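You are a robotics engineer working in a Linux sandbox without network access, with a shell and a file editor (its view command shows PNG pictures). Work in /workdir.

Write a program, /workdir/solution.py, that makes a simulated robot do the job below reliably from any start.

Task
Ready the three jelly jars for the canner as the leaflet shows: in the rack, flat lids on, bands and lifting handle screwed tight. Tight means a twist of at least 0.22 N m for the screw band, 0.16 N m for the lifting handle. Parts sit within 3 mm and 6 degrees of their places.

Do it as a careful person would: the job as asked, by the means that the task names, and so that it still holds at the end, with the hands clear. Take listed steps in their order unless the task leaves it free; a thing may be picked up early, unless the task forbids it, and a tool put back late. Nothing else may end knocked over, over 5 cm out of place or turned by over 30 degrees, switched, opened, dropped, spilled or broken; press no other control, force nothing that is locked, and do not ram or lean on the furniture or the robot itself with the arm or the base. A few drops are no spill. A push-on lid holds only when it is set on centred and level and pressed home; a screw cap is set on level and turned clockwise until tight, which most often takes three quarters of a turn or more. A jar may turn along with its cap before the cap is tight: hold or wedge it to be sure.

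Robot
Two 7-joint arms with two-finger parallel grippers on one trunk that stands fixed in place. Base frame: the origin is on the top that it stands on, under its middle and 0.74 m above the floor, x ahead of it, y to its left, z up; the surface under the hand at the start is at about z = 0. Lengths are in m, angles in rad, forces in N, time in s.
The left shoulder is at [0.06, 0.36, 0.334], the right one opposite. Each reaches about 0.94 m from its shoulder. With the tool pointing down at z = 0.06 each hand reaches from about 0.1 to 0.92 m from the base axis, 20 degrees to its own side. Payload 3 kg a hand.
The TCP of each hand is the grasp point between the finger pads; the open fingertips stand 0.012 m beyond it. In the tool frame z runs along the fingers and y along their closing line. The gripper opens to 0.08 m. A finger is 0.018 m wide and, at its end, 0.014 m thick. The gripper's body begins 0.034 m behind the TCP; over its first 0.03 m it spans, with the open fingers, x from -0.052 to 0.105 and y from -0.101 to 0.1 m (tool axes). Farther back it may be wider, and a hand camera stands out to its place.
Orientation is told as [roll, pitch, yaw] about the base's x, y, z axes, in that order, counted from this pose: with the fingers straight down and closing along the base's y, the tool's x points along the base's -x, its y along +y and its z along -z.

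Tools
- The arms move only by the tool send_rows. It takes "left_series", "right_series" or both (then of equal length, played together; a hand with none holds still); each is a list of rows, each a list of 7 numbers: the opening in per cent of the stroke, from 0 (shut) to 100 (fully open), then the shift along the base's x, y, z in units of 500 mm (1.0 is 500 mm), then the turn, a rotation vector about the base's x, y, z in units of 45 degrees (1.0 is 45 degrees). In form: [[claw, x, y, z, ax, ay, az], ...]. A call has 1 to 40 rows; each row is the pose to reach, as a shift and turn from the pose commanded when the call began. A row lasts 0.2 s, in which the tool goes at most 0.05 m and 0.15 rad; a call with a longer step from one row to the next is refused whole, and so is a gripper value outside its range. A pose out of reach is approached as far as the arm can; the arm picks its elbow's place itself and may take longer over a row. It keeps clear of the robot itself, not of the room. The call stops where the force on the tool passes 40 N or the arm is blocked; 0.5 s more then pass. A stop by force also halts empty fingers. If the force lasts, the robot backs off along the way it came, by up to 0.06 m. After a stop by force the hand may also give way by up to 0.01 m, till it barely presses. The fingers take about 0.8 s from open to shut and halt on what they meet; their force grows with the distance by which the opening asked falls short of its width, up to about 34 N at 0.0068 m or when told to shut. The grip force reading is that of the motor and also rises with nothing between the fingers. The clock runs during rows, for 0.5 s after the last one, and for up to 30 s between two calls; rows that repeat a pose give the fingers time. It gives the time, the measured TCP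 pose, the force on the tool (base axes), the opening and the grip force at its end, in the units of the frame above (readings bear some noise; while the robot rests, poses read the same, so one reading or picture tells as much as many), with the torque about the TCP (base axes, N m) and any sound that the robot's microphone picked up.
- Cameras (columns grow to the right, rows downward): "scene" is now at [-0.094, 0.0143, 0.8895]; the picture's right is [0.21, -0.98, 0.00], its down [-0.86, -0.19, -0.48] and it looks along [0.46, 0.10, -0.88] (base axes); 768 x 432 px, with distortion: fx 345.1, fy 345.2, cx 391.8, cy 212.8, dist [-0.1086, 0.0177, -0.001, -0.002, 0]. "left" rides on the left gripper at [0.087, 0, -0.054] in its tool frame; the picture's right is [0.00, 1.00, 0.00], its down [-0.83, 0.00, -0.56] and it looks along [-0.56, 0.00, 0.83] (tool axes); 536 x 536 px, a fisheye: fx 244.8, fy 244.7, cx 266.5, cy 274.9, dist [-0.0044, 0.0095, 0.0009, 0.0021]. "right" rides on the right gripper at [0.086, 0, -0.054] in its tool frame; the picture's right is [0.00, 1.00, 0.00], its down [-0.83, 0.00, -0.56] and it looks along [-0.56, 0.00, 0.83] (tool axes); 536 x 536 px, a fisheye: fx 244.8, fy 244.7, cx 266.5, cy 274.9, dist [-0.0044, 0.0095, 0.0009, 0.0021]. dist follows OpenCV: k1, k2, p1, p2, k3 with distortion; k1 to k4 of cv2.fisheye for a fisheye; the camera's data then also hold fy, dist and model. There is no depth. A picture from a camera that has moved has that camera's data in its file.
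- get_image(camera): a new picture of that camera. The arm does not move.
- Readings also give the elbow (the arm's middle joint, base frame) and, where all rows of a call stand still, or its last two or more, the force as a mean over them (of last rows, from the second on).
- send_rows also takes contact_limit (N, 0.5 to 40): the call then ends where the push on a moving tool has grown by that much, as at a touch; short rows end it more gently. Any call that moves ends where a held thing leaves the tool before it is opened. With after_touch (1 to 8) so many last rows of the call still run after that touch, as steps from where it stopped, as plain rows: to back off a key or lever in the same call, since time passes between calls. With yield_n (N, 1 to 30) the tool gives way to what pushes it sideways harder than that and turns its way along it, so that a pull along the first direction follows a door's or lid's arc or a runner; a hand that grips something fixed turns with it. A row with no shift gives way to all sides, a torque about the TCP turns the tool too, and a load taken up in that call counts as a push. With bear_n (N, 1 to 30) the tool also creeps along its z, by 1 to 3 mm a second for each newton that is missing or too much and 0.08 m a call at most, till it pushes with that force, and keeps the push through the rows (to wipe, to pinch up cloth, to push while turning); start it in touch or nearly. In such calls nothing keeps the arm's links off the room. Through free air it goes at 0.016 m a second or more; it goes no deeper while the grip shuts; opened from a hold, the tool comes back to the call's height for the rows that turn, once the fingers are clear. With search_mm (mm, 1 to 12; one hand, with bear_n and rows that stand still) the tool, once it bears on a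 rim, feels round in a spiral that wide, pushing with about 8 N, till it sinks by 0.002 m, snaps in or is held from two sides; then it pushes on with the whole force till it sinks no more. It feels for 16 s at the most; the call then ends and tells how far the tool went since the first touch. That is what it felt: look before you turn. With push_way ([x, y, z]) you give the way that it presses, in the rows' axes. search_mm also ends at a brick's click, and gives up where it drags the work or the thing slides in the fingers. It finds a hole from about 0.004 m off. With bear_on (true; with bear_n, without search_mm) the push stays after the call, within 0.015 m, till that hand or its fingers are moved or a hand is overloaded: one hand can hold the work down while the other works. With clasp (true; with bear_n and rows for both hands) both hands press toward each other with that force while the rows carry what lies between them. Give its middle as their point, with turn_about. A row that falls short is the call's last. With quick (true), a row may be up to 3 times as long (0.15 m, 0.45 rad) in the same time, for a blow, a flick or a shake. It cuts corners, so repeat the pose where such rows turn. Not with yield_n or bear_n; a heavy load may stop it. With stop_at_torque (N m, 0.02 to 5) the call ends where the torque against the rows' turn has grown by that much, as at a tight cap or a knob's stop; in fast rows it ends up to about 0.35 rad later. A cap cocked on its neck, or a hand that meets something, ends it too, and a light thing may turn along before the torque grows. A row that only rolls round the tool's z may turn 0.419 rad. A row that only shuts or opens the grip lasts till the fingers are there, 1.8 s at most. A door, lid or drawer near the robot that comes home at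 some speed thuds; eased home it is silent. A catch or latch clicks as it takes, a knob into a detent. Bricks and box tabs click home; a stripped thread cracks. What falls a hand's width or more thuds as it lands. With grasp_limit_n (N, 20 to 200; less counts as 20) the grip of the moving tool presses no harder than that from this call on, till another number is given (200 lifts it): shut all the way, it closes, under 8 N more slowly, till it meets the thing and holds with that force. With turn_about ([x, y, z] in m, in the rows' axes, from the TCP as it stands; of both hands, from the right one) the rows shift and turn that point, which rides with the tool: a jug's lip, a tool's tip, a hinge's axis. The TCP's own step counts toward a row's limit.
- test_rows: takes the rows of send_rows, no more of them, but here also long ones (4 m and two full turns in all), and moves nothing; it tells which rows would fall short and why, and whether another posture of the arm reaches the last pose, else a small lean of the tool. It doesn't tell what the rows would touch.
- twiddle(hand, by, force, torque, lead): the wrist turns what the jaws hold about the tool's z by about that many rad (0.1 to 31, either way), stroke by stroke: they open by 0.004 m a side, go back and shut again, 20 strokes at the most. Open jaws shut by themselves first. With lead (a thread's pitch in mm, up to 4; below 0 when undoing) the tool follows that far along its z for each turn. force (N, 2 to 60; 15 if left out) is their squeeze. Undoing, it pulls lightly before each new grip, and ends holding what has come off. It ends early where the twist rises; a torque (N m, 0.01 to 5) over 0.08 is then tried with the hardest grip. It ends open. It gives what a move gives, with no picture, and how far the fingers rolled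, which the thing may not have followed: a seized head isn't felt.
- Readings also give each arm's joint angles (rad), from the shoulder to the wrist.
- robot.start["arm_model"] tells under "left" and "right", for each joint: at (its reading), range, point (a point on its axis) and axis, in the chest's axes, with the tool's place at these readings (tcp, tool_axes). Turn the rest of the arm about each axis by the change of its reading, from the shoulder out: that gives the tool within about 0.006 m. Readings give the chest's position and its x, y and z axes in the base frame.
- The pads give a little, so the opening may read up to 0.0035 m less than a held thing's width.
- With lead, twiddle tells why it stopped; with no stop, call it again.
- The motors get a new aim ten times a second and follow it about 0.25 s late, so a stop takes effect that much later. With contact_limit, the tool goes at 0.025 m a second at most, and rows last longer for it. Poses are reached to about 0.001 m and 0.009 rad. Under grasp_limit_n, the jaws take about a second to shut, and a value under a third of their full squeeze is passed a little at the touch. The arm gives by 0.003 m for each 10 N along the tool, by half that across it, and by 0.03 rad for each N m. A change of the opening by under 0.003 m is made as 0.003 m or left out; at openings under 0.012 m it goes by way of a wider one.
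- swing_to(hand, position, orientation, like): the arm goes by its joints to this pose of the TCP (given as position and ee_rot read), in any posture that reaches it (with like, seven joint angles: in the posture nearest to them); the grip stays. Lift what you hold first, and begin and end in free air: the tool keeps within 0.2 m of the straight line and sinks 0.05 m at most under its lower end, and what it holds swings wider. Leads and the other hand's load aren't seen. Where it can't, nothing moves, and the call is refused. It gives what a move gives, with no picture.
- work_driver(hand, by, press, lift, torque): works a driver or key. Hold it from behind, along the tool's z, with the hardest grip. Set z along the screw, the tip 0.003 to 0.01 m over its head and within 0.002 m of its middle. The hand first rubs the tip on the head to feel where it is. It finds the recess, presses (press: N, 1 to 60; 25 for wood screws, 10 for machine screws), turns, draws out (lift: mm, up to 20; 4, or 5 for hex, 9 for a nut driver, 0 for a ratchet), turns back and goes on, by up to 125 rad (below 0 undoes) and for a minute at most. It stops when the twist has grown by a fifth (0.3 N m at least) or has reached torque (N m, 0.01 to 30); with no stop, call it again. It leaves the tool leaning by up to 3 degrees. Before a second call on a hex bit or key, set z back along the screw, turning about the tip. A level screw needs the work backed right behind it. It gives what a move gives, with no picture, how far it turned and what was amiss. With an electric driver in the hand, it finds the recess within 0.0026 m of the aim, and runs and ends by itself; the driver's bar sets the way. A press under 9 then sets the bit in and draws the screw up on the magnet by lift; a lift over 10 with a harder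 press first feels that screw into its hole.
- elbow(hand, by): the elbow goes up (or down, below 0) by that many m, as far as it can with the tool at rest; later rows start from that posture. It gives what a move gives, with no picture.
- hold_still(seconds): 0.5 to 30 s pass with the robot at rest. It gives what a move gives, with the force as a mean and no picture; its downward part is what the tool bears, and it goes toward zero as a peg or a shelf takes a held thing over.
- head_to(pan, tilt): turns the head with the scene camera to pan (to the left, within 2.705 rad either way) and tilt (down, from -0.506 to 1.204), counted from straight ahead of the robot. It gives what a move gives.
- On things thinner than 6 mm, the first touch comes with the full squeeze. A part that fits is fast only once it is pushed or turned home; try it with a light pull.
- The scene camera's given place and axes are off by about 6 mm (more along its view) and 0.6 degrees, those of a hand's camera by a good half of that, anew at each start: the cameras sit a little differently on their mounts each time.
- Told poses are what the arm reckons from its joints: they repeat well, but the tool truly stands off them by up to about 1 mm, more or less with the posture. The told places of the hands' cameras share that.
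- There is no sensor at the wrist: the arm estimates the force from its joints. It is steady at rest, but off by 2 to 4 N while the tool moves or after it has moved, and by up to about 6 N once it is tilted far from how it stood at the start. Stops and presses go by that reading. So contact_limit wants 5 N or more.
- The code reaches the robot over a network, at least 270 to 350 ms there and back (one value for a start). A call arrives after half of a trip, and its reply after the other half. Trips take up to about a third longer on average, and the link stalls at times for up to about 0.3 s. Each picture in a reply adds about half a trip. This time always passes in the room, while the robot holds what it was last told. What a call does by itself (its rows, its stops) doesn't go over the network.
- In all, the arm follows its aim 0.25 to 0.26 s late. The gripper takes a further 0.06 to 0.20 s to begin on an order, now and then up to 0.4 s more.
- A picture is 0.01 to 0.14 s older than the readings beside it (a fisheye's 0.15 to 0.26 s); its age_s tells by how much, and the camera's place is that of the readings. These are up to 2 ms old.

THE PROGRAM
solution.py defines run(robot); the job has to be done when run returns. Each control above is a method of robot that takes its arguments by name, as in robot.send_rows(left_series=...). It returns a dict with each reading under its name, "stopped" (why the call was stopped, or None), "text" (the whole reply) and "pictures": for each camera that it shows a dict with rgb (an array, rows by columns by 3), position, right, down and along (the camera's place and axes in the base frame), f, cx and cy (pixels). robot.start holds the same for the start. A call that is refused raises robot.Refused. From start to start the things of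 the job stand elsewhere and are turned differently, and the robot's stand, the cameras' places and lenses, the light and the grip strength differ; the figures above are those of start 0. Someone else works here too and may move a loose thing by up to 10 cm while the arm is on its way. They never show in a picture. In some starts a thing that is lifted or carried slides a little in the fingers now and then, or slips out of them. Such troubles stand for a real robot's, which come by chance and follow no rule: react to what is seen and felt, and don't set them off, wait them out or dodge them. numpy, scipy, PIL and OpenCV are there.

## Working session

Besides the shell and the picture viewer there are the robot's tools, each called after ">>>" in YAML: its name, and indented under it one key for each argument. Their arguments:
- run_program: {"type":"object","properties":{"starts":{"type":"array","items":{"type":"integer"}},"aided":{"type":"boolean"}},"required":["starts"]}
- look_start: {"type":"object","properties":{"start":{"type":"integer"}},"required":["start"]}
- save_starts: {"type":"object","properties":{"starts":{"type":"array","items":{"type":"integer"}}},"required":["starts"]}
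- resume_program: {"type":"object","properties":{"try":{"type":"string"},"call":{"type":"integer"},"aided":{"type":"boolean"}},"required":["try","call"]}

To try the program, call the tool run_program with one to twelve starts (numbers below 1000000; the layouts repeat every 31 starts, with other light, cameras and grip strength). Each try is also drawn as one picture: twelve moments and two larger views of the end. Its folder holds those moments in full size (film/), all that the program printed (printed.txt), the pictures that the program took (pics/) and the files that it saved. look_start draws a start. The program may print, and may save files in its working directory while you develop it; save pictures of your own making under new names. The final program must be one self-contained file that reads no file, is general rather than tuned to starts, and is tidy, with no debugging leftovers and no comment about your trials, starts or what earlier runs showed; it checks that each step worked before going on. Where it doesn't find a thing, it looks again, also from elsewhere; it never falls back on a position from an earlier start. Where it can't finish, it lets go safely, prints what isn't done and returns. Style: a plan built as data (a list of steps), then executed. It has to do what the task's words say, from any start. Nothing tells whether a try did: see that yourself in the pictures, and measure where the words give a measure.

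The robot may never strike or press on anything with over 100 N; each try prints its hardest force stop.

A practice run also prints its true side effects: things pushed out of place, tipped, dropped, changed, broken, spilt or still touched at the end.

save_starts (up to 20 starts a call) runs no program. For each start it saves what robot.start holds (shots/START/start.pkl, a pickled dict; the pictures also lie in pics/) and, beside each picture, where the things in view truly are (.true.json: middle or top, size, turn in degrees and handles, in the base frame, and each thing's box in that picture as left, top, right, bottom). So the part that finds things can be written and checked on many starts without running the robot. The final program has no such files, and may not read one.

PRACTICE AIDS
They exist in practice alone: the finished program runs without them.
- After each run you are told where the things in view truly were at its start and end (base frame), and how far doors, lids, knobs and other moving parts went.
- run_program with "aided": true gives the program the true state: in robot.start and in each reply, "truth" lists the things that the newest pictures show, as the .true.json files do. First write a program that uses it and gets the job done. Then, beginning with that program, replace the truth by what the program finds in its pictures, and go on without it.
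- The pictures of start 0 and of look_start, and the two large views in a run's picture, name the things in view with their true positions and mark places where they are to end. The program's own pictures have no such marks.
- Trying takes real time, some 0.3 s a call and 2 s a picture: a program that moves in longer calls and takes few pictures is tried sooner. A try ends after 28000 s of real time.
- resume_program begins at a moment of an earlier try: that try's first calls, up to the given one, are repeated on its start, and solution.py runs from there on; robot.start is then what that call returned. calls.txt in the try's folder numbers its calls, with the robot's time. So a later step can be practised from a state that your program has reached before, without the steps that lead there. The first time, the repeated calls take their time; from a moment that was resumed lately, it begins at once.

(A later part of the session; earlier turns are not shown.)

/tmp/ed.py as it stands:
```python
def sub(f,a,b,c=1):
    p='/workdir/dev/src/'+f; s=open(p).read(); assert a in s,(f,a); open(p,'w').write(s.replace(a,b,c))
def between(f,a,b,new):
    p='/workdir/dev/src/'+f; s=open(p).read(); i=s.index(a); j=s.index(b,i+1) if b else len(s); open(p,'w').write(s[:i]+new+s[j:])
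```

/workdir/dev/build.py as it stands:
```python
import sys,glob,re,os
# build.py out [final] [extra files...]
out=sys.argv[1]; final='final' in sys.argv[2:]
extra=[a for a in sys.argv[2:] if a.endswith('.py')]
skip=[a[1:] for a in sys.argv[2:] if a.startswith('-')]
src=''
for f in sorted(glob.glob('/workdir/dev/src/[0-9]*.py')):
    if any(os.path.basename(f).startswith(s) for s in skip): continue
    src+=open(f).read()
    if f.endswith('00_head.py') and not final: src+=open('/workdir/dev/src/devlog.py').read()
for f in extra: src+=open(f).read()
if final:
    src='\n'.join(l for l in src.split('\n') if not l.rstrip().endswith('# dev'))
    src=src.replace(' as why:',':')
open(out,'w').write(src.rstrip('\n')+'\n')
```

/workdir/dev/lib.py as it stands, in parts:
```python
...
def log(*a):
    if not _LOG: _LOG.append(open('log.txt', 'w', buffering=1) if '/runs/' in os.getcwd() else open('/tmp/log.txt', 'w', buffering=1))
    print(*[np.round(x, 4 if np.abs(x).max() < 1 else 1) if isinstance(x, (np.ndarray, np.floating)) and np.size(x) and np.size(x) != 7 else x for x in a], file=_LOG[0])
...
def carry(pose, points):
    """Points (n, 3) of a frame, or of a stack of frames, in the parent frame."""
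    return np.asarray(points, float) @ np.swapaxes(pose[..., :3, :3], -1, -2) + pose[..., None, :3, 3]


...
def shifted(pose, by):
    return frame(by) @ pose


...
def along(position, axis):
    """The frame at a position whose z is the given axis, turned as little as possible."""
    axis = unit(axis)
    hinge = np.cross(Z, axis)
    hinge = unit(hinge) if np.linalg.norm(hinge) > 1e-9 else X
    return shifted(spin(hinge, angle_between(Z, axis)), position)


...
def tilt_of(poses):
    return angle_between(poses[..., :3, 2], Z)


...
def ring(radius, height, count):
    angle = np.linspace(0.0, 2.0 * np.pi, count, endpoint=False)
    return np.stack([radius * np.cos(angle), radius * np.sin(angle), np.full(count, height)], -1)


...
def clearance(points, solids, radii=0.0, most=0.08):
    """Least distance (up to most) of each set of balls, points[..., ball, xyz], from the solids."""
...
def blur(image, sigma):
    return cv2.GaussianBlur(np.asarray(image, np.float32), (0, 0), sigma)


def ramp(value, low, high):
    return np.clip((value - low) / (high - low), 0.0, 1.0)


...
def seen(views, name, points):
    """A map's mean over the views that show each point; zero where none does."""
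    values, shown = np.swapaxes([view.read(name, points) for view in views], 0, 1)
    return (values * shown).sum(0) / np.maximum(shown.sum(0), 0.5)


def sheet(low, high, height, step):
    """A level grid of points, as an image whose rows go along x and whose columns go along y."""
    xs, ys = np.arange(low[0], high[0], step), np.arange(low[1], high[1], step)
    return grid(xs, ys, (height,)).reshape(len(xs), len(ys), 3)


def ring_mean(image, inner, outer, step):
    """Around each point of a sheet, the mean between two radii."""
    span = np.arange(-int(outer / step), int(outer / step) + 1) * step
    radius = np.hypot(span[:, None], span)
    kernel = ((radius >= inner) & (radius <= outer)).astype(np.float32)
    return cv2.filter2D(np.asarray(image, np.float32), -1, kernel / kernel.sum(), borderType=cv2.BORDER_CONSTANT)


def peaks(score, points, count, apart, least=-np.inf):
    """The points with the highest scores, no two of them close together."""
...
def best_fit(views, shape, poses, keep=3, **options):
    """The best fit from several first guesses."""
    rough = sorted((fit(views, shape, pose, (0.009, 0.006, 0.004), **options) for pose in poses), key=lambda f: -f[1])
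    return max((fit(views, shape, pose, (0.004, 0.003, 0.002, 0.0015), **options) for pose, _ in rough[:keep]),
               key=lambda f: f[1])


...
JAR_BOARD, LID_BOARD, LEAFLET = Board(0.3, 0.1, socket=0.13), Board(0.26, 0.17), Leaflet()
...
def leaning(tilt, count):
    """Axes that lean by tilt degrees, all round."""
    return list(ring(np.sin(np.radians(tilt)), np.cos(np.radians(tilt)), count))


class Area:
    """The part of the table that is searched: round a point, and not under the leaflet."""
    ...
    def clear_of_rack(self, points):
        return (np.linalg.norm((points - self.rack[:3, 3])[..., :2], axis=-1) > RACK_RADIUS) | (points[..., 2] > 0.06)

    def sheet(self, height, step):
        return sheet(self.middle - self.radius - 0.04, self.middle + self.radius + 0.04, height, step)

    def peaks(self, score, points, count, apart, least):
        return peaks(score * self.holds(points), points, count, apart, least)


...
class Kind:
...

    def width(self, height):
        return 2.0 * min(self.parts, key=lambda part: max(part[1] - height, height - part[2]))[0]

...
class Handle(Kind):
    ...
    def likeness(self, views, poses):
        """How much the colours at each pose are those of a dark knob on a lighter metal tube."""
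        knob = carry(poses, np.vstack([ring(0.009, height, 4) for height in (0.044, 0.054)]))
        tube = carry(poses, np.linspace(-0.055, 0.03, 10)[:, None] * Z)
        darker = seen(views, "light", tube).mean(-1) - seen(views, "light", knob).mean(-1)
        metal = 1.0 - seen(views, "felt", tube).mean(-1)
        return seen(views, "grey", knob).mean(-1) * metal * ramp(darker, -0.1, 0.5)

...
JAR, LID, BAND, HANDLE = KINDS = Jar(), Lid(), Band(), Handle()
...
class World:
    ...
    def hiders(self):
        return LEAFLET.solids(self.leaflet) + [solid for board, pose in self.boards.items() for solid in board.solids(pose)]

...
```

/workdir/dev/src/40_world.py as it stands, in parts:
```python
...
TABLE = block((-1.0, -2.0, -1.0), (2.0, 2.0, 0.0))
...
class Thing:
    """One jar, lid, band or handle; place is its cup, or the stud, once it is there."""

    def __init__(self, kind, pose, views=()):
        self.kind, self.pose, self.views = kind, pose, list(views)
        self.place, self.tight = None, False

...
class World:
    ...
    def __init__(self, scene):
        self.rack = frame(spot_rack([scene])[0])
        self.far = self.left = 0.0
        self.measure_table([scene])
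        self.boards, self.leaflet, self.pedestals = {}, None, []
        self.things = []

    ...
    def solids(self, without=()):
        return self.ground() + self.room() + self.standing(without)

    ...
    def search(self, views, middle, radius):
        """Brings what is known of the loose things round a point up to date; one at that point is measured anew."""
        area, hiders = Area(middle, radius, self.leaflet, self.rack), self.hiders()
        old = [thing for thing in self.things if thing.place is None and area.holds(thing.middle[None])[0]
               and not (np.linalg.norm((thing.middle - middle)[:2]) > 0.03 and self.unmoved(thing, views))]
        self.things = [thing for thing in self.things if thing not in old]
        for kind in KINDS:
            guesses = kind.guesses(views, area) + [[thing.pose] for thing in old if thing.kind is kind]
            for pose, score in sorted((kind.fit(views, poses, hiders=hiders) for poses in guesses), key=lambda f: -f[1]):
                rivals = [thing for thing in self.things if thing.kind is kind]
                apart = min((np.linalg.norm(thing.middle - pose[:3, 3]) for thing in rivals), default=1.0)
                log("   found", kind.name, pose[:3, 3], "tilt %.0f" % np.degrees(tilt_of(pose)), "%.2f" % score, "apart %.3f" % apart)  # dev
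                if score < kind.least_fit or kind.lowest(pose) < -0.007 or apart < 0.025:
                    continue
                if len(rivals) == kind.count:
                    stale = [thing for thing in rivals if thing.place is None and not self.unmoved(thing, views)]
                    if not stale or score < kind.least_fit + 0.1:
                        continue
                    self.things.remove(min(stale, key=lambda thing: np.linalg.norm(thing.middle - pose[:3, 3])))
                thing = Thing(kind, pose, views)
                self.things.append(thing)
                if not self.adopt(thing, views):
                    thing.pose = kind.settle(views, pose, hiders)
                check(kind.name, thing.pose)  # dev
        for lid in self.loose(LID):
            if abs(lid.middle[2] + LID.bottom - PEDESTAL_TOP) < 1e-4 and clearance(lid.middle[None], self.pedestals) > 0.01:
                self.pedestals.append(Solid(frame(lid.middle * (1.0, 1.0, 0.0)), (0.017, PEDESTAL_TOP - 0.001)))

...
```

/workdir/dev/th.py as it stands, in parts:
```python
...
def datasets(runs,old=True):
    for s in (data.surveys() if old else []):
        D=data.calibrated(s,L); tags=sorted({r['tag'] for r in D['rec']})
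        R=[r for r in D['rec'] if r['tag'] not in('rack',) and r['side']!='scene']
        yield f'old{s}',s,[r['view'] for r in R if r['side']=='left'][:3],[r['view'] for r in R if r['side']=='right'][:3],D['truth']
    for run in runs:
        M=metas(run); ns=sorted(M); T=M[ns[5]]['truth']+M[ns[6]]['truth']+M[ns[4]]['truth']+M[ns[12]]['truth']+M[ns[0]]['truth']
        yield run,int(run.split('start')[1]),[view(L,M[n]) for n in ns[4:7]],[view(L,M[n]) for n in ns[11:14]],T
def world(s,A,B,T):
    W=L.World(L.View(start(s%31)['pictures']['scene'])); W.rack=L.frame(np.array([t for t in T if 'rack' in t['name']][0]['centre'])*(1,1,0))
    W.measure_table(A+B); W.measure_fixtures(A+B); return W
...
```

View /workdir/dev/a.png

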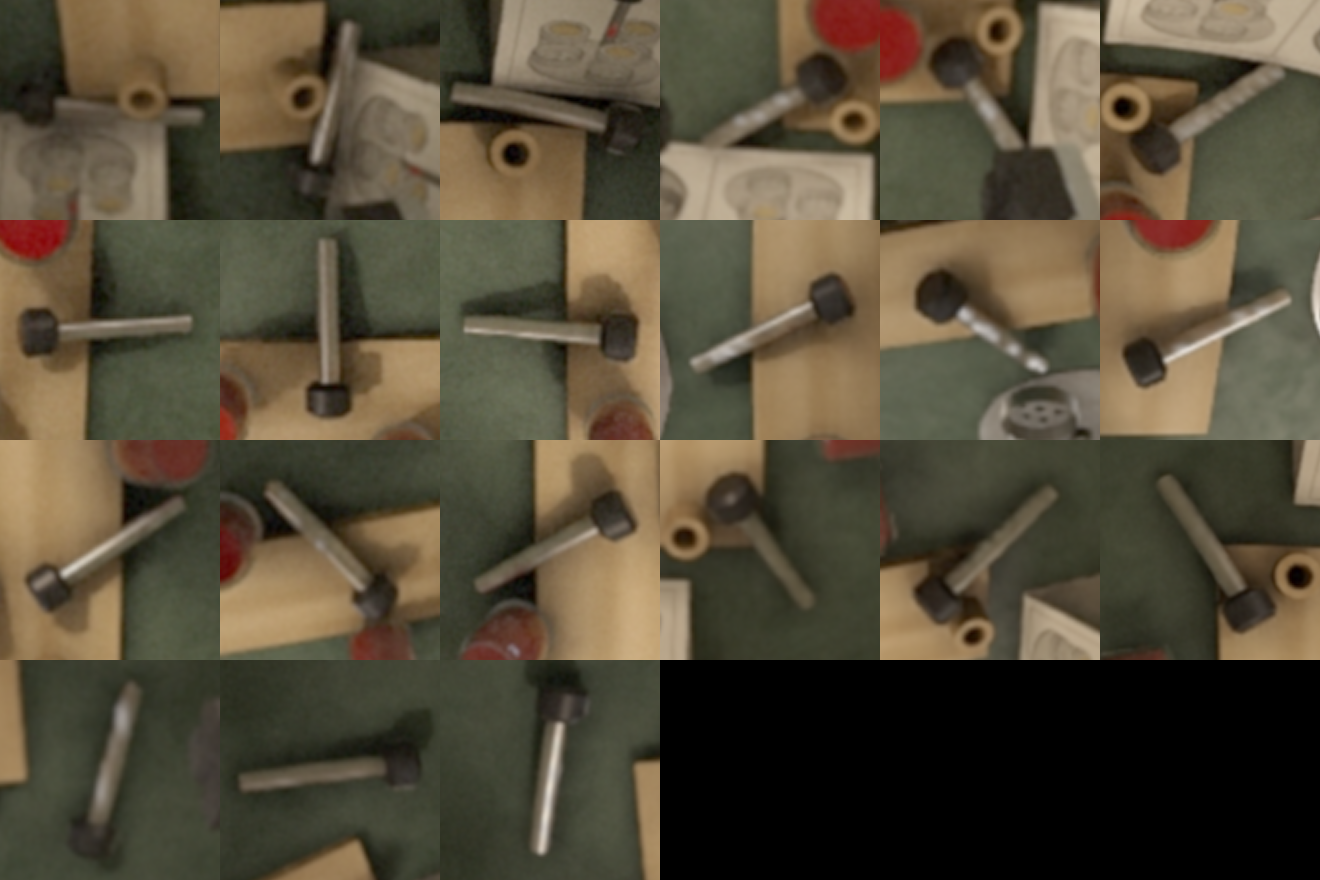

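```bash
cd /workdir; cat > /tmp/e1.py <<'EOF'
from ed import *
between('30_camera.py','        return {"felt": felt,','    def cover','''        light = np.log(blur(self.rgb[..., 1], 0.8) + 6.0)
        usual = np.average(light, weights=felt * self.free + 1e-6)
        dark = grey * (1.0 - ramp(light - usual, 0.3, 0.7))
        return {"felt": felt, "jelly": jelly, "gold": gold, "grey": grey, "wood": wood, "plain": plain, "dark": dark,
                "light": light}

''')
between('36_things.py','    def likeness(','JAR, LID, BAND, HANDLE = ','''    def likeness(self, views, poses):
        """How much the colours at each pose are those of a dark knob on a lighter metal tube."""
        knob = carry(poses, np.vstack([ring(0.012, height, 8) for height in (0.043, 0.049, 0.055)]))
        tube = carry(poses, np.linspace(-0.055, 0.03, 10)[:, None] * Z)
        darker = seen(views, "light", tube).mean(-1) - seen(views, "light", knob).mean(-1)
        metal = 1.0 - seen(views, "felt", tube).mean(-1)
        log("       like", *(np.round([seen(views, "dark", knob).mean(-1), metal, darker], 2),) if poses.ndim == 2 else ()) if poses.ndim == 2 else 0  # dev
        return ramp(seen(views, "dark", knob).mean(-1), 0.4, 0.85) * ramp(metal, 0.2, 0.7) * ramp(darker, -0.1, 0.3)

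    def guesses(self, views, area):
        found = []
        for height, axes in ((0.024, leaning(81, 90)), (0.088, leaning(85, 90)), (0.121, [Z])):
            points = area.sheet(height, 0.003)
            dark = seen(views, "dark", points)
            knobs = ring_mean(dark, 0.0, 0.013, 0.003) - 0.5 * ring_mean(dark, 0.024, 0.034, 0.003)
            for knob in area.peaks(knobs * area.clear_of_rack(points), points, 6 if height < 0.05 else 2, 0.025, 0.35):
                poses = np.array([along(knob - 0.049 * axis, axis) for axis in axes])
                tubes = [seen(views, "plain", carry(poses, np.linspace(-0.055, 0.03, 10)[:, None] * Z)
                              + aside * np.cross(Z, axes)[:, None]).mean(-1) for aside in (0.0, -0.014, 0.014)]
                score = self.likeness(views, poses) * (0.3 + tubes[0] - 0.4 * (tubes[1] + tubes[2]))
                if score.max() > 0.05:
                    found.append([shifted(poses[np.argmax(score)], rise * Z) for rise in (0.0, -0.006, 0.006)])
        return found

    def fit(self, views, poses, **options):
        pose, score = best_fit(views, self, poses, **options)
        return pose, score * self.likeness(views, pose)


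''')
EOF
cd /tmp; python3 e1.py; cd /workdir; python3 dev/build.py dev/lib.py; cat > dev/th2.py <<'EOF'
from th import *
runs=sys.argv[2:]
for name,s,A,B,T in datasets(runs,sys.argv[1]=='old'):
    W=world(s,A,B,T); h=[t for t in T if 'handle' in t['name']][0]; out=[]
    for o,V in ((1,A),(-1,B)):
        area=L.Area(np.array([0.35,W.rack[1,3]+0.23*o,0]),0.31,W.leaflet,W.rack)
        for g in L.HANDLE.guesses(V,area):
            p,sc=L.best_fit(V,L.HANDLE,g,hiders=W.hiders())
            knob=L.carry(p,np.vstack([L.ring(0.012,z,8) for z in (0.043,0.049,0.055)])); tube=L.carry(p,np.linspace(-0.055,0.03,10)[:,None]*L.Z)
            e=1000*(p[:3,3]-h['centre'])
            out.append((sc*L.HANDLE.likeness(V,p),'%s %s sc %.2f dark %.2f metal %.2f darker %.2f tilt %.0f/%d'%('TRUE' if np.linalg.norm(e)<8 else '    ',e.round(0),sc,L.seen(V,'dark',knob).mean(),1-L.seen(V,'felt',tube).mean(),L.seen(V,'light',tube).mean()-L.seen(V,'light',knob).mean(),np.degrees(L.tilt_of(p)),h['tilt'])))
    print(name,len(out))
    for sc,t in sorted(out,reverse=True)[:3]: print('   %.2f'%sc,t)
EOF
cd dev; python3 th2.py old 019_start0 019_start6
```

```text
old1 17
   0.61      [-5.  1.  7.] sc 0.64 dark 0.83 metal 1.00 darker 1.12 tilt 90/85
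   0.54      [ 18. -83.  -6.] sc 0.54 dark 0.88 metal 1.00 darker 0.44 tilt 81/85
   0.49      [51. 12.  6.] sc 0.49 dark 0.86 metal 1.00 darker 0.54 tilt 80/85
old18 17
   0.49 TRUE [ 1. -2. -1.] sc 0.69 dark 0.72 metal 0.99 darker 1.50 tilt 80/78
   0.32      [ 60.   6. -12.] sc 0.49 dark 0.69 metal 1.00 darker 0.82 tilt 77/78
   0.31      [ 161. -298.    3.] sc 0.44 dark 0.72 metal 1.00 darker 0.41 tilt 84/78
old24 15
   0.56 TRUE [-1.  2. -2.] sc 0.77 dark 0.73 metal 1.00 darker 1.19 tilt 78/78
   0.50      [ 176. -353.   -9.] sc 0.57 dark 0.79 metal 1.00 darker 0.32 tilt 78/78
   0.34      [ 243. -455.   58.] sc 0.38 dark 0.80 metal 1.00 darker 0.49 tilt 81/78
old27 14
   0.67 TRUE [-1. -0.  1.] sc 0.74 dark 0.81 metal 0.90 darker 1.58 tilt 82/81
   0.36      [  -7. -183.   -5.] sc 0.36 dark 0.97 metal 0.92 darker 0.31 tilt 77/81
   0.25      [  16. -232.   56.] sc 0.32 dark 0.99 metal 0.76 darker 0.21 tilt 94/81
old3 14
   0.54 TRUE [-0.  0. -5.] sc 0.64 dark 0.78 metal 1.00 darker 0.92 tilt 79/80
   0.42      [  2.  -9. -12.] sc 0.52 dark 0.76 metal 0.98 darker 0.81 tilt 92/80
   0.20      [-111. -257.    3.] sc 0.36 dark 0.82 metal 0.89 darker 0.14 tilt 79/80
old4 10
   0.73 TRUE [ 2.  1. -1.] sc 0.73 dark 0.86 metal 1.00 darker 1.00 tilt 77/78
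   0.53      [  40. -348.  -12.] sc 0.57 dark 0.82 metal 1.00 darker 0.54 tilt 78/78
   0.44      [  34. -335.   47.] sc 0.44 dark 0.93 metal 1.00 darker 0.43 tilt 4/78
019_start0 15
   0.65 TRUE [-1. -0. -1.] sc 0.65 dark 0.96 metal 1.00 darker 0.40 tilt 1/0
   0.25      [-28.  27.  19.] sc 0.32 dark 0.75 metal 0.76 darker 0.44 tilt 82/0
   0.24      [-213. -188.  -58.] sc 0.33 dark 0.72 metal 0.83 darker 0.30 tilt 84/0
019_start6 16
   0.67 TRUE [-2.  0.  4.] sc 0.67 dark 0.95 metal 0.97 darker 1.39 tilt 83/85
   0.27      [-205. -368.   64.] sc 0.39 dark 0.89 metal 0.78 darker 0.18 tilt 86/85
   0.23      [-208. -342.   20.] sc 0.36 dark 0.88 metal 0.86 darker 0.16 tilt 85/85
```

```bash
cd /workdir; cat > /tmp/e1.py <<'EOF'
from ed import *
between('40_world.py','                if score < kind.least_fit or kind.lowest','                if not self.adopt','''                sunk = clearance(carry(pose, kind.core()), hiders + [TABLE]) < 0.0
                if score < kind.least_fit or sunk or apart < 0.025:
                    continue
                if len(rivals) == kind.count:
                    weakest = min(rivals, key=lambda thing: thing.score + (thing.place is not None))
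                    if weakest.place is not None or score < weakest.score + 0.03:
                        continue
                    self.things.remove(weakest)
                thing = Thing(kind, pose, views, score)
                self.things.append(thing)
''')
sub('40_world.py','''    def __init__(self, kind, pose, views=()):
        self.kind, self.pose, self.views = kind, pose, list(views)''','''    def __init__(self, kind, pose, views, score):
        self.kind, self.pose, self.views, self.score = kind, pose, views, score''')
sub('36_things.py','''    def width(self, height):''','''    def core(self):
        """Points deep inside it, which no other body can take up."""
        return np.vstack([ring(max(radius - 0.008, 0.0), height, 6) for radius, low, high in self.parts
                          for height in np.linspace(low + 0.007, high - 0.007, 4)])

    def width(self, height):''')
sub('36_things.py','''        log("       like", *(np.round([seen(views, "dark", knob).mean(-1), metal, darker], 2),) if poses.ndim == 2 else ()) if poses.ndim == 2 else 0  # dev
''','')
sub('36_things.py','ring(0.012, height, 8) for height in (0.043, 0.049, 0.055)','ring(0.009, height, 8) for height in (0.044, 0.049, 0.054)')
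EOF
cd /tmp; python3 e1.py; cd /workdir; python3 - <<'EOF'
import sys; sys.path.insert(0,'/workdir/dev')
import os; os.system('python3 dev/build.py dev/lib.py')
import lib as L
print(L.LID.core()[::6], L.HANDLE.core()[::6])
EOF
```

```text
[[ 0.0165  0.      0.0045]
 [ 0.0165  0.      0.0015]
 [ 0.0165  0.     -0.0015]
 [ 0.0165  0.     -0.0045]] [[ 0.      0.     -0.053 ]
 [ 0.      0.     -0.025 ]
 [ 0.      0.      0.003 ]
 [ 0.      0.      0.031 ]
 [ 0.009   0.      0.045 ]
 [ 0.009   0.      0.0477]
 [ 0.009   0.      0.0503]
 [ 0.009   0.      0.053 ]]
```

```bash
cd /workdir; cat > /tmp/e1.py <<'EOF'
from ed import *
between('36_things.py','    def core(','    def width(','')
sub('40_world.py','sunk = clearance(carry(pose, kind.core()), hiders + [TABLE]) < 0.0','sunk = clearance(carry(pose, kind.points()), LEAFLET.solids(self.leaflet) + [TABLE]) < -0.007')
EOF
cd /tmp; python3 e1.py; cd /workdir; python3 dev/build.py solution.py; python3 -c "import solution"; cp solution.py dev/lib.py; cd dev; python3 th2.py old | grep -v "^   0.[0-2]"
```

```text
old1 18
   0.65 TRUE [0. 0. 0.] sc 0.65 dark 0.84 metal 1.00 darker 1.33 tilt 85/85
   0.59      [  21. -121.  -11.] sc 0.66 dark 0.69 metal 1.00 darker 0.40 tilt 72/85
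   0.54      [ 18. -83.  -6.] sc 0.54 dark 0.88 metal 1.00 darker 0.44 tilt 81/85
old18 17
   0.69 TRUE [ 1. -2. -1.] sc 0.69 dark 0.72 metal 0.99 darker 1.50 tilt 80/78
   0.31      [ 45. -71. -11.] sc 0.48 dark 0.56 metal 1.00 darker 0.87 tilt 104/78
old24 14
   0.77 TRUE [-1.  2. -2.] sc 0.77 dark 0.73 metal 1.00 darker 1.19 tilt 78/78
   0.53      [ 176. -359.   -9.] sc 0.57 dark 0.77 metal 1.00 darker 0.28 tilt 77/78
   0.48      [ 178. -201.   42.] sc 0.48 dark 0.70 metal 1.00 darker 0.70 tilt 5/78
old27 14
   0.74 TRUE [-1. -0.  1.] sc 0.74 dark 0.81 metal 0.90 darker 1.58 tilt 82/81
   0.36      [  -7. -183.   -5.] sc 0.36 dark 0.97 metal 0.92 darker 0.31 tilt 77/81
old3 15
   0.64 TRUE [-0.  0. -5.] sc 0.64 dark 0.78 metal 1.00 darker 0.92 tilt 79/80
   0.43      [  1. -10. -12.] sc 0.52 dark 0.78 metal 0.99 darker 0.83 tilt 92/80
old4 11
   0.73 TRUE [ 2.  1. -1.] sc 0.73 dark 0.86 metal 1.00 darker 1.00 tilt 77/78
   0.57      [  40. -348.  -12.] sc 0.57 dark 0.82 metal 1.00 darker 0.54 tilt 78/78
   0.46      [  27. -260.   62.] sc 0.59 dark 0.71 metal 1.00 darker 0.48 tilt 81/78
```

>>> run_program:
  starts: [0,6,24,15]
  aided: true

```text
start 0: the program ran to its end; ended at 198 s after 108 calls; force stops 0; side effects: none; picture: runs/020_start0/film.png
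truly, at the start (base frame, m): canning rack middle [0.352, 0.09, 0.013], turned -90.0 degrees; currant jelly jar middle [0.192, 0.352, 0.031], turned -110.0 degrees; flat lid middle [0.26, -0.117, 0.029], turned -89.0 degrees; currant jelly jar middle [0.323, 0.295, 0.043], turned -170.0 degrees; flat lid middle [0.348, -0.116, 0.029], turned -89.0 degrees; currant jelly jar middle [0.419, 0.275, 0.043], turned -93.0 degrees; flat lid middle [0.436, -0.114, 0.029], turned -89.0 degrees; lifting handle middle [0.497, 0.271, 0.072], turned -93.0 degrees; screw band middle [0.224, -0.202, 0.02], turned -104.0 degrees; screw band middle [0.321, -0.21, 0.02], turned 9.0 degrees; screw band middle [0.473, -0.187, 0.02], turned 169.0 degrees; yellow t-shirt middle [0.537, -0.385, 0.006], its own corners (two of the hem, then the upper outer ends) [[0.371, -0.509, 0.002], [0.703, -0.509, 0.002], [0.605, -0.406, 0.005], [0.468, -0.401, 0.005]], the middle of its top edge [0.537, -0.485, 0.006], 51% lying open; canning leaflet middle [0.638, 0.119, 0.133], turned -91.0 degrees; lid board middle [0.349, -0.159, 0.014], turned -89.0 degrees; jar board middle [0.367, 0.278, 0.02], turned -93.0 degrees
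truly, at the end (base frame, m): canning rack middle [0.352, 0.09, 0.013], turned -90.0 degrees; currant jelly jar middle [0.192, 0.352, 0.031], turned -110.0 degrees; flat lid middle [0.26, -0.117, 0.029], turned -89.0 degrees; currant jelly jar middle [0.326, 0.136, 0.034], turned -170.0 degrees; flat lid middle [0.348, -0.116, 0.029], turned -89.0 degrees; currant jelly jar middle [0.404, 0.091, 0.034], turned -108.0 degrees; flat lid middle [0.436, -0.114, 0.029], turned -89.0 degrees; lifting handle middle [0.497, 0.271, 0.072], turned -93.0 degrees; screw band middle [0.224, -0.202, 0.02], turned -104.0 degrees; screw band middle [0.321, -0.21, 0.02], turned 9.0 degrees; screw band middle [0.473, -0.187, 0.02], turned 169.0 degrees; yellow t-shirt middle [0.537, -0.385, 0.006], its own corners (two of the hem, then the upper outer ends) [[0.371, -0.509, 0.002], [0.703, -0.509, 0.002], [0.605, -0.406, 0.005], [0.468, -0.401, 0.005]], the middle of its top edge [0.537, -0.485, 0.006], 51% lying open; jar board middle [0.367, 0.278, 0.02], turned -93.0 degrees
Trying again: the right arm refused a move: it found no way there; nothing moved
Trying again: there is no place to look from
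Trying again: there is no place to look from
Trying again: there is no place to look from
Trying again: there is no place to look from
Trying again: there is no place to look from
Trying again: there is no place to look from
Not done: jar 3 into the rack; flat lid onto jar 1; flat lid onto jar 2; flat lid onto jar 3; screw band onto jar 1; screw band of jar 1 tight; screw band onto jar 2; screw band of jar 2 tight; screw band onto jar 3; screw band of jar 3 tight; lifting handle onto the stud; lifting handle tight

start 6: the program did not end by itself; ended at 10020 s after 9670 calls; force stops 1, the hardest at 40 N; side effects: cj band2 is still touched; picture: runs/020_start6/film.png
truly, at the start (base frame, m): canning rack middle [0.352, 0.19, 0.013], turned -90.0 degrees; flat lid middle [0.265, -0.008, 0.029], turned -92.0 degrees; currant jelly jar middle [0.329, 0.411, 0.043], turned 38.0 degrees; flat lid middle [0.353, -0.011, 0.029], turned -92.0 degrees; currant jelly jar middle [0.465, 0.336, 0.038], turned -151.0 degrees; flat lid middle [0.441, -0.014, 0.029], turned -92.0 degrees; lifting handle middle [0.499, 0.515, 0.012], turned 93.0 degrees; screw band middle [0.24, -0.14, 0.016], turned 56.0 degrees; screw band middle [0.35, -0.097, 0.02], turned -92.0 degrees; screw band middle [0.481, -0.139, 0.015], turned 148.0 degrees; canning leaflet middle [0.632, 0.19, 0.133], turned -90.0 degrees; yellow t-shirt middle [0.537, -0.285, 0.006], its own corners (two of the hem, then the upper outer ends) [[0.371, -0.409, 0.002], [0.703, -0.409, 0.002], [0.605, -0.306, 0.005], [0.468, -0.301, 0.005]], the middle of its top edge [0.537, -0.385, 0.006], 51% lying open; lid board middle [0.352, -0.054, 0.014], turned -92.0 degrees
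truly, at the end (base frame, m): canning rack middle [0.354, 0.189, 0.013], turned -92.0 degrees; currant jelly jar middle [0.329, 0.235, 0.034], turned -16.0 degrees; flat lid middle [0.328, 0.234, 0.065], turned -77.0 degrees; currant jelly jar middle [0.406, 0.187, 0.034], turned 27.0 degrees; flat lid middle [0.406, 0.187, 0.065], turned -72.0 degrees; currant jelly jar middle [0.327, 0.146, 0.034], turned -81.0 degrees; flat lid middle [0.327, 0.146, 0.065], turned -77.0 degrees; lifting handle middle [0.499, 0.515, 0.012], turned 93.0 degrees; screw band middle [0.24, -0.14, 0.016], turned 56.0 degrees; screw band middle [0.406, 0.187, 0.067], turned -130.0 degrees; screw band middle [0.481, -0.139, 0.015], turned 148.0 degrees; canning leaflet middle [0.632, 0.19, 0.133], turned -90.0 degrees; jar board middle [0.358, 0.396, 0.02], turned -85.0 degrees; lid board middle [0.352, -0.054, 0.014], turned -92.0 degrees

start 24: the program ran to its end; ended at 633 s after 311 calls; force stops 5, the hardest at 40 N; side effects: none; picture: runs/020_start24/film.png
truly, at the start (base frame, m): canning rack middle [0.352, -0.11, 0.013], turned -90.0 degrees; currant jelly jar middle [0.19, 0.095, 0.037], turned -8.0 degrees; flat lid middle [0.288, -0.314, 0.029], turned -88.0 degrees; currant jelly jar middle [0.28, 0.101, 0.043], turned -60.0 degrees; flat lid middle [0.376, -0.311, 0.029], turned -88.0 degrees; currant jelly jar middle [0.415, 0.05, 0.043], turned -81.0 degrees; flat lid middle [0.464, -0.308, 0.029], turned -88.0 degrees; lifting handle middle [0.361, 0.152, 0.019], turned -1.0 degrees; screw band middle [0.246, -0.444, 0.014], turned -131.0 degrees; screw band middle [0.387, -0.429, 0.02], turned 2.0 degrees; screw band middle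 [0.465, -0.427, 0.02], turned -113.0 degrees; canning leaflet middle [0.63, -0.132, 0.133], turned -91.0 degrees; yellow t-shirt middle [0.537, -0.585, 0.006], its own corners (two of the hem, then the upper outer ends) [[0.371, -0.709, 0.002], [0.703, -0.709, 0.002], [0.605, -0.606, 0.005], [0.468, -0.601, 0.005]], the middle of its top edge [0.537, -0.685, 0.006], 51% lying open; lid board middle [0.377, -0.354, 0.014], turned -88.0 degrees; jar board middle [0.362, 0.09, 0.02], turned -90.0 degrees
truly, at the end (base frame, m): canning rack middle [0.356, -0.111, 0.013], turned -95.0 degrees; currant jelly jar middle [0.326, -0.154, 0.034], turned 5.0 degrees; flat lid middle [0.333, -0.063, 0.065], turned 175.0 degrees; currant jelly jar middle [0.333, -0.063, 0.034], turned 161.0 degrees; flat lid middle [0.408, -0.115, 0.065], turned -105.0 degrees; currant jelly jar middle [0.409, -0.115, 0.034], turned -143.0 degrees; flat lid middle [0.326, -0.154, 0.065], turned -76.0 degrees; lifting handle middle [0.361, 0.152, 0.019], turned -1.0 degrees; screw band middle [0.246, -0.444, 0.014], turned -131.0 degrees; screw band middle [0.409, -0.115, 0.062], turned -143.0 degrees; screw band middle [0.333, -0.063, 0.062], turned -134.0 degrees; jar board middle [0.362, 0.09, 0.02], turned -90.0 degrees; yellow t-shirt middle [0.537, -0.585, 0.006], its own corners (two of the hem, then the upper outer ends) [[0.371, -0.709, 0.002], [0.703, -0.709, 0.002], [0.605, -0.606, 0.005], [0.468, -0.601, 0.005]], the middle of its top edge [0.537, -0.685, 0.006], 51% lying open; lid board middle [0.377, -0.354, 0.014], turned -88.0 degrees
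Trying again: the right arm refused a move: it found no way there; nothing moved
Trying again: the right arm refused a move: it found no way there; nothing moved
Trying again: the right arm refused a move: it found no way there; nothing moved
Trying again: the right arm refused a move: it found no way there; nothing moved
Trying again: the right arm refused a move: it found no way there; nothing moved
Trying again: the right arm refused a move: it found no way there; nothing moved
Trying again: the right arm refused a move: it found no way there; nothing moved
Not done: screw band onto jar 3; screw band of jar 3 tight; lifting handle onto the stud; lifting handle tight

start 15: the program ran to its end; ended at 422 s after 227 calls; force stops 2, the hardest at 40 N; side effects: cj band1 is still touched; picture: runs/020_start15/film.png
truly, at the start (base frame, m): canning rack middle [0.352, -0.11, 0.013], turned -90.0 degrees; currant jelly jar middle [0.182, 0.111, 0.036], turned -143.0 degrees; flat lid middle [0.283, -0.346, 0.029], turned -89.0 degrees; currant jelly jar middle [0.329, 0.09, 0.043], turned -90.0 degrees; flat lid middle [0.371, -0.344, 0.029], turned -89.0 degrees; currant jelly jar middle [0.419, 0.019, 0.037], turned 124.0 degrees; flat lid middle [0.459, -0.342, 0.029], turned -89.0 degrees; lifting handle middle [0.387, 0.202, 0.012], turned 84.0 degrees; screw band middle [0.26, -0.443, 0.02], turned -55.0 degrees; screw band middle [0.374, -0.43, 0.02], turned -89.0 degrees; screw band middle [0.491, -0.444, 0.02], turned -136.0 degrees; canning leaflet middle [0.633, -0.111, 0.133], turned -88.0 degrees; lid board middle [0.373, -0.387, 0.014], turned -89.0 degrees; yellow t-shirt middle [0.537, -0.585, 0.006], its own corners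 (two of the hem, then the upper outer ends) [[0.371, -0.709, 0.002], [0.703, -0.709, 0.002], [0.605, -0.606, 0.005], [0.468, -0.601, 0.005]], the middle of its top edge [0.537, -0.685, 0.006], 51% lying open; jar board middle [0.362, 0.09, 0.02], turned -90.0 degrees
truly, at the end (base frame, m): canning rack middle [0.355, -0.111, 0.013], turned -90.0 degrees; currant jelly jar middle [0.33, -0.157, 0.034], turned -139.0 degrees; flat lid middle [0.33, -0.067, 0.065], turned -59.0 degrees; currant jelly jar middle [0.407, -0.11, 0.034], turned -151.0 degrees; flat lid middle [0.407, -0.11, 0.065], turned -123.0 degrees; currant jelly jar middle [0.329, -0.067, 0.034], turned 135.0 degrees; flat lid middle [0.33, -0.157, 0.065], turned -90.0 degrees; lifting handle middle [0.387, 0.202, 0.012], turned 84.0 degrees; screw band middle [0.36, -0.559, 0.332], turned 170.0 degrees; screw band middle [0.407, -0.11, 0.062], turned 155.0 degrees; screw band middle [0.491, -0.444, 0.02], turned -136.0 degrees; jar board middle [0.362, 0.09, 0.02], turned -90.0 degrees; lid board middle [0.373, -0.387, 0.014], turned -89.0 degrees; yellow t-shirt middle [0.537, -0.585, 0.006], its own corners (two of the hem, then the upper outer ends) [[0.371, -0.709, 0.002], [0.703, -0.709, 0.002], [0.605, -0.606, 0.005], [0.468, -0.601, 0.005]], the middle of its top edge [0.537, -0.685, 0.006], 51% lying open
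Trying again: the left arm refused a move: it found no way there; nothing moved
Trying again: the right arm refused a move: it found no way there; nothing moved
Trying again: the right arm refused a move: it found no way there; nothing moved
Trying again: the right arm refused a move: it found no way there; nothing moved
Trying again: the right arm refused a move: it found no way there; nothing moved
Trying again: the right arm refused a move: it found no way there; nothing moved
Trying again: the right arm refused a move: it found no way there; nothing moved
While clearing the hands: the right arm refused a move: it found no way there; nothing moved
Not done: screw band onto jar 2; screw band of jar 2 tight; screw band onto jar 3; screw band of jar 3 tight; lifting handle onto the stud; lifting handle tight
```

```bash
cd /workdir; cat > dev/lg.sh <<'EOF'
#!/bin/bash
# lg.sh run from to [width]
sed -n "$2,$3p" /workdir/runs/$1/log.txt | grep -v "option\|found\|jar ways\| picture " | sed 's/; the commanded pose is now the measured one//; s/, /,/g' | cut -c1-${4:-230}
EOF
chmod +x dev/lg.sh; grep -n "STEP\|TROUBLE" runs/020_start6/log.txt | head -20; n=$(grep -n "STEP screw band onto jar 1" runs/020_start6/log.txt | head -1 | cut -d: -f1); dev/lg.sh 020_start6 $n $((n+85))
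```

```text
114:STEP jar 1 into the rack
154:STEP jar 2 into the rack
202:STEP jar 3 into the rack
253:STEP flat lid onto jar 1
299:STEP flat lid onto jar 2
344:STEP flat lid onto jar 3
389:STEP screw band onto jar 1
434:STEP screw band of jar 1 tight
STEP screw band onto jar 1
PLAN band [ 0.3506 -0.0964  0.0195] tilt 0 0
  #152 r 297.0 [0.3235,0.1461,0.1338] [-0.004,0.007,0.785] F [-1.0,-0.3,-0.3] Tz -0.07 w 0.0764 q7 0.34 
route right [ 0.3506 -0.0964  0.0985] [ 0.78  0.07 -0.04  2.75  0.01  0.32  0.21] 1
  #153 r 299.2 [0.3505,-0.0964,0.0988] [-0.002,-0.002,0.525] F [-0.3,-0.3,0.8] Tz 0.1 w 0.0764 q7 0.213 
     near band [ 0.1665 -0.3793] [ 0.08   -0.2254  0.    ] [ 0.091  -0.1541] 0.65
       ERR band [ 0.8  0.2 -0.5] tilt 0.0 true 0 [0.35,-0.097,0.02] -92.0
  #155 r 301.0 [0.3513,-0.097,0.0832] [-0.002,0.0,0.525] F [-0.2,0.3,1.7] Tz 0.07 w 0.0764 q7 0.206 
  #156 r 304.2 [0.3509,-0.0965,0.0289] [0.007,0.002,0.525] F [-0.1,-0.2,0.7] Tz -0.01 w 0.0764 q7 0.173 
  #157 r 305.9 [0.3509,-0.0966,0.0289] [0.007,0.002,0.525] F [0.1,-0.1,0.9] Tz -0.01 w 0.0545 q7 0.173 
     hold (0.2 0.0 9.4 p0.1 r0.0) sighted (2.3 -0.0 7.3 p0.6 r0.5) 0.65
       ERR band by touch [-0.8 -0.   0.5] tilt 0.4 true 0 [0.35,-0.097,0.02] -92.0
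  #159 r 307.9 [0.3499,-0.0968,0.1022] [0.007,0.003,0.523] F [-0.3,-0.3,0.0] Tz -0.08 w 0.0545 q7 0.194 
route right [0.4019 0.1886 0.1374] [ 1.    0.54  0.01  1.84 -0.01  0.77 -0.03] 1
  #160 r 310.5 [0.4013,0.189,0.1373] [0.0,0.004,1.047] F [-0.1,-1.7,-0.6] Tz 0.15 w 0.0545 q7 -0.026 
     grip band was (2.3 -0.0 7.3 p0.6 r0.5) 0.33 now (3.7 -0.3 7.7 p3.3 r5.3) 0.41
       ERR band by touch [-0.8  0.2  0.1] tilt 0.1 true 0 [0.401,0.188,0.128] -62.0
     stack 0 lid [ 0.1792 -0.108 ] 0.8904
       ERR lid [-0.   1.3  0. ] tilt 0.0 true 0 [0.402,0.187,0.065] -77.0
  #162 r 312.6 [0.4023,0.1883,0.0928] [0.0,0.004,1.046] F [-0.6,-0.3,0.8] Tz -0.03 w 0.0545 q7 -0.024 
  #163 r 313.8 [0.4023,0.1882,0.0917] [0.0,0.004,1.046] F [-0.7,-0.2,0.8] Tz 0.11 w 0.0545 q7 -0.024 
       ERR band over its place [0.2 1.  0.3] tilt 0.1 true 0 [0.402,0.187,0.082] -62.0
  #164 r 317.4 [0.4026,0.1888,0.0775] [0.002,-0.009,1.048] F [-1.0,-1.8,6.2] Tz 0.01 w 0.0545 q7 -0.024 
     high 0.0001
  #165 r 319.2 [0.4026,0.1888,0.0775] [0.002,-0.011,1.045] F [-0.7,-0.3,0.5] Tz 0.0 w 0.0685 q7 -0.026 
  #166 r 320.8 [0.4019,0.1882,0.1142] [0.005,-0.002,1.046] F [1.0,0.1,-0.3] Tz 0.02 w 0.0685 q7 -0.026 
  #167 r 322.1 [0.4024,0.1882,0.1339] [0.005,0.0,1.046] F [0.5,-0.7,-0.4] Tz -0.04 w 0.0685 q7 -0.026 
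     placed? band off [ 0.8004 -0.2964] moved [ 0.2728 -0.7391] score 0.59 tipped 0.62 tilt 1.3
       ERR band [-0.2  1.   0. ] tilt 0.0 true 0 [0.403,0.187,0.068] -62.0
STEP screw band of jar 1 tight
  #169 r 323.9 [0.4024,0.1882,0.1338] [0.005,0.0,1.046] F [0.5,-0.8,-0.2] Tz -0.05 w 0.0685 q7 -0.026 
route right [0.4028 0.188  0.144 ] [ 1.03  0.52 -0.02  1.84  0.01  0.78  1.66] 1
  #170 r 327.2 [0.4027,0.1879,0.1438] [0.002,0.0,-0.656] F [-0.5,0.0,0.9] Tz 0.04 w 0.0685 q7 1.649 
     placed? band off [-0.2952 -0.2534] moved [-0.2952 -0.2534] score 0.83 tipped 0.90 tilt 1.7
       ERR band [-0.5  0.7  0. ] tilt 0.0 true 0 [0.403,0.187,0.068] -62.0
  #172 r 329.1 [0.4023,0.1878,0.1043] [-0.002,0.0,-0.654] F [0.2,0.1,1.7] Tz 0.02 w 0.0685 q7 1.646 
  #173 r 331.5 [0.4026,0.1878,0.0737] [-0.002,0.0,-0.654] F [-0.2,0.4,-0.1] Tz -0.05 w 0.0685 q7 1.644 
  #174 r 333.6 [0.4026,0.1878,0.0739] [0.0,0.0,-0.654] F [-0.6,0.3,0.0] Tz -0.06 w 0.0552 q7 1.644 
  #175 r 335.4 [0.4034,0.1883,0.074] [-0.002,0.0,-0.653] F [-5.8,-9.1,24.6] Tz 0.0 w 0.0552 q7 1.642 
  #176 r 337.5 [0.4044,0.1869,0.073] [-0.017,0.009,-1.599] F [0.0,-0.2,1.9] Tz -0.02 w 0.0552 q7 2.08 ['stops so far: 1,the hardest at 40 N','stopped in row 7 (right hand): the force on the tool passed its limit at 40 N (the readi
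     turned -0.44 [('band',[0.404,0.187,0.067],-116.0,1),('jar',[0.404,0.187,0.034],25.0,1),('rack',[0.353,0.188,0.013],-92.0,0)]
  #177 r 339.3 [0.4059,0.1876,0.0728] [-0.014,0.014,-1.599] F [-5.4,-7.2,25.5] Tz -0.02 w 0.0552 q7 2.079 ['stops so far: 1,the hardest at 40 N']
  #178 r 340.9 [0.4057,0.1873,0.0725] [-0.009,0.017,-1.675] F [-4.0,-3.1,24.6] Tz 0.07 w 0.0552 q7 2.077 ['stops so far: 1,the hardest at 40 N']
     turned -0.44 [('band',[0.406,0.187,0.067],-121.0,0),('jar',[0.406,0.187,0.034],25.0,0),('rack',[0.353,0.188,0.013],-92.0,0)]
  #179 r 341.9 [0.4057,0.1873,0.0725] [-0.009,0.017,-1.675] F [-4.1,-3.1,24.6] Tz 0.09 w 0.0552 q7 2.077 ['stops so far: 1,the hardest at 40 N']
     turned -0.44 [('band',[0.406,0.187,0.067],-121.0,0),('jar',[0.406,0.187,0.034],25.0,0),('rack',[0.353,0.188,0.013],-92.0,0)]
  #180 r 342.9 [0.4058,0.1873,0.0724] [-0.009,0.017,-1.675] F [-3.9,-3.1,24.6] Tz 0.09 w 0.0552 q7 2.077 ['stops so far: 1,the hardest at 40 N']
     turned -0.44 [('band',[0.406,0.187,0.067],-121.0,0),('jar',[0.406,0.187,0.034],25.0,0),('rack',[0.353,0.188,0.013],-92.0,0)]
  #181 r 343.9 [0.4058,0.1873,0.0724] [-0.009,0.017,-1.675] F [-3.8,-3.2,24.7] Tz 0.07 w 0.0552 q7 2.077 ['stops so far: 1,the hardest at 40 N']
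     turned -0.44 [('band',[0.406,0.187,0.067],-121.0,0),('jar',[0.406,0.187,0.034],25.0,0),('rack',[0.353,0.188,0.013],-92.0,0)]
  #182 r 344.9 [0.4058,0.1873,0.0724] [-0.009,0.017,-1.675] F [-3.9,-2.9,24.7] Tz 0.09 w 0.0552 q7 2.077 ['stops so far: 1,the hardest at 40 N']
     turned -0.44 [('band',[0.406,0.187,0.067],-121.0,0),('jar',[0.406,0.187,0.034],25.0,0),('rack',[0.353,0.188,0.013],-92.0,0)]
  #183 r 346.0 [0.4058,0.1873,0.0724] [-0.009,0.017,-1.675] F [-3.9,-3.0,24.4] Tz 0.08 w 0.0552 q7 2.077 ['stops so far: 1,the hardest at 40 N']
     turned -0.44 [('band',[0.406,0.187,0.067],-121.0,0),('jar',[0.406,0.187,0.034],25.0,0),('rack',[0.353,0.188,0.013],-92.0,0)]
  #184 r 347.0 [0.4059,0.1874,0.0724] [-0.009,0.017,-1.675] F [-3.7,-2.8,24.5] Tz 0.06 w 0.0552 q7 2.077 ['stops so far: 1,the hardest at 40 N']
     turned -0.44 [('band',[0.406,0.187,0.067],-121.0,0),('jar',[0.406,0.187,0.034],25.0,0),('rack',[0.353,0.188,0.013],-92.0,0)]
  #185 r 348.0 [0.4059,0.1874,0.0724] [-0.009,0.017,-1.675] F [-3.6,-3.0,24.5] Tz 0.06 w 0.0552 q7 2.077 ['stops so far: 1,the hardest at 40 N']
     turned -0.44 [('band',[0.406,0.187,0.067],-121.0,0),('jar',[0.406,0.187,0.034],25.0,0),('rack',[0.353,0.188,0.013],-92.0,0)]
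  #186 r 349.0 [0.4059,0.1874,0.0724] [-0.009,0.017,-1.675] F [-3.4,-2.9,24.2] Tz 0.07 w 0.0552 q7 2.077 ['stops so far: 1,the hardest at 40 N']
     turned -0.44 [('band',[0.406,0.187,0.067],-121.0,0),('jar',[0.406,0.187,0.034],25.0,0),('rack',[0.353,0.188,0.013],-92.0,0)]
  #187 r 350.0 [0.4059,0.1874,0.0724] [-0.009,0.017,-1.675] F [-3.7,-2.9,24.4] Tz 0.05 w 0.0552 q7 2.079 ['stops so far: 1,the hardest at 40 N']
     turned -0.44 [('band',[0.406,0.187,0.067],-121.0,0),('jar',[0.406,0.187,0.034],25.0,0),('rack',[0.353,0.188,0.013],-92.0,0)]
  #188 r 351.1 [0.4059,0.1874,0.0724] [-0.009,0.017,-1.675] F [-3.4,-2.6,24.3] Tz 0.07 w 0.0552 q7 2.079 ['stops so far: 1,the hardest at 40 N']
     turned -0.44 [('band',[0.406,0.187,0.067],-121.0,0),('jar',[0.406,0.187,0.034],25.0,0),('rack',[0.353,0.188,0.013],-92.0,0)]
  #189 r 352.1 [0.406,0.1874,0.0724] [-0.009,0.017,-1.675] F [-3.2,-2.6,24.3] Tz 0.07 w 0.0552 q7 2.079 ['stops so far: 1,the hardest at 40 N']
     turned -0.44 [('band',[0.406,0.187,0.067],-121.0,0),('jar',[0.406,0.187,0.034],25.0,0),('rack',[0.353,0.188,0.013],-92.0,0)]
  #190 r 353.1 [0.406,0.1874,0.0724] [-0.009,0.017,-1.675] F [-3.1,-2.8,24.1] Tz 0.07 w 0.0552 q7 2.079 ['stops so far: 1,the hardest at 40 N']
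     turned -0.44 [('band',[0.406,0.187,0.067],-121.0,0),('jar',[0.406,0.187,0.034],25.0,0),('rack',[0.353,0.188,0.013],-92.0,0)]
  #191 r 354.0 [0.406,0.1874,0.0724] [-0.009,0.017,-1.675] F [-3.3,-2.7,24.3] Tz 0.07 w 0.0552 q7 2.079 ['stops so far: 1,the hardest at 40 N']
```

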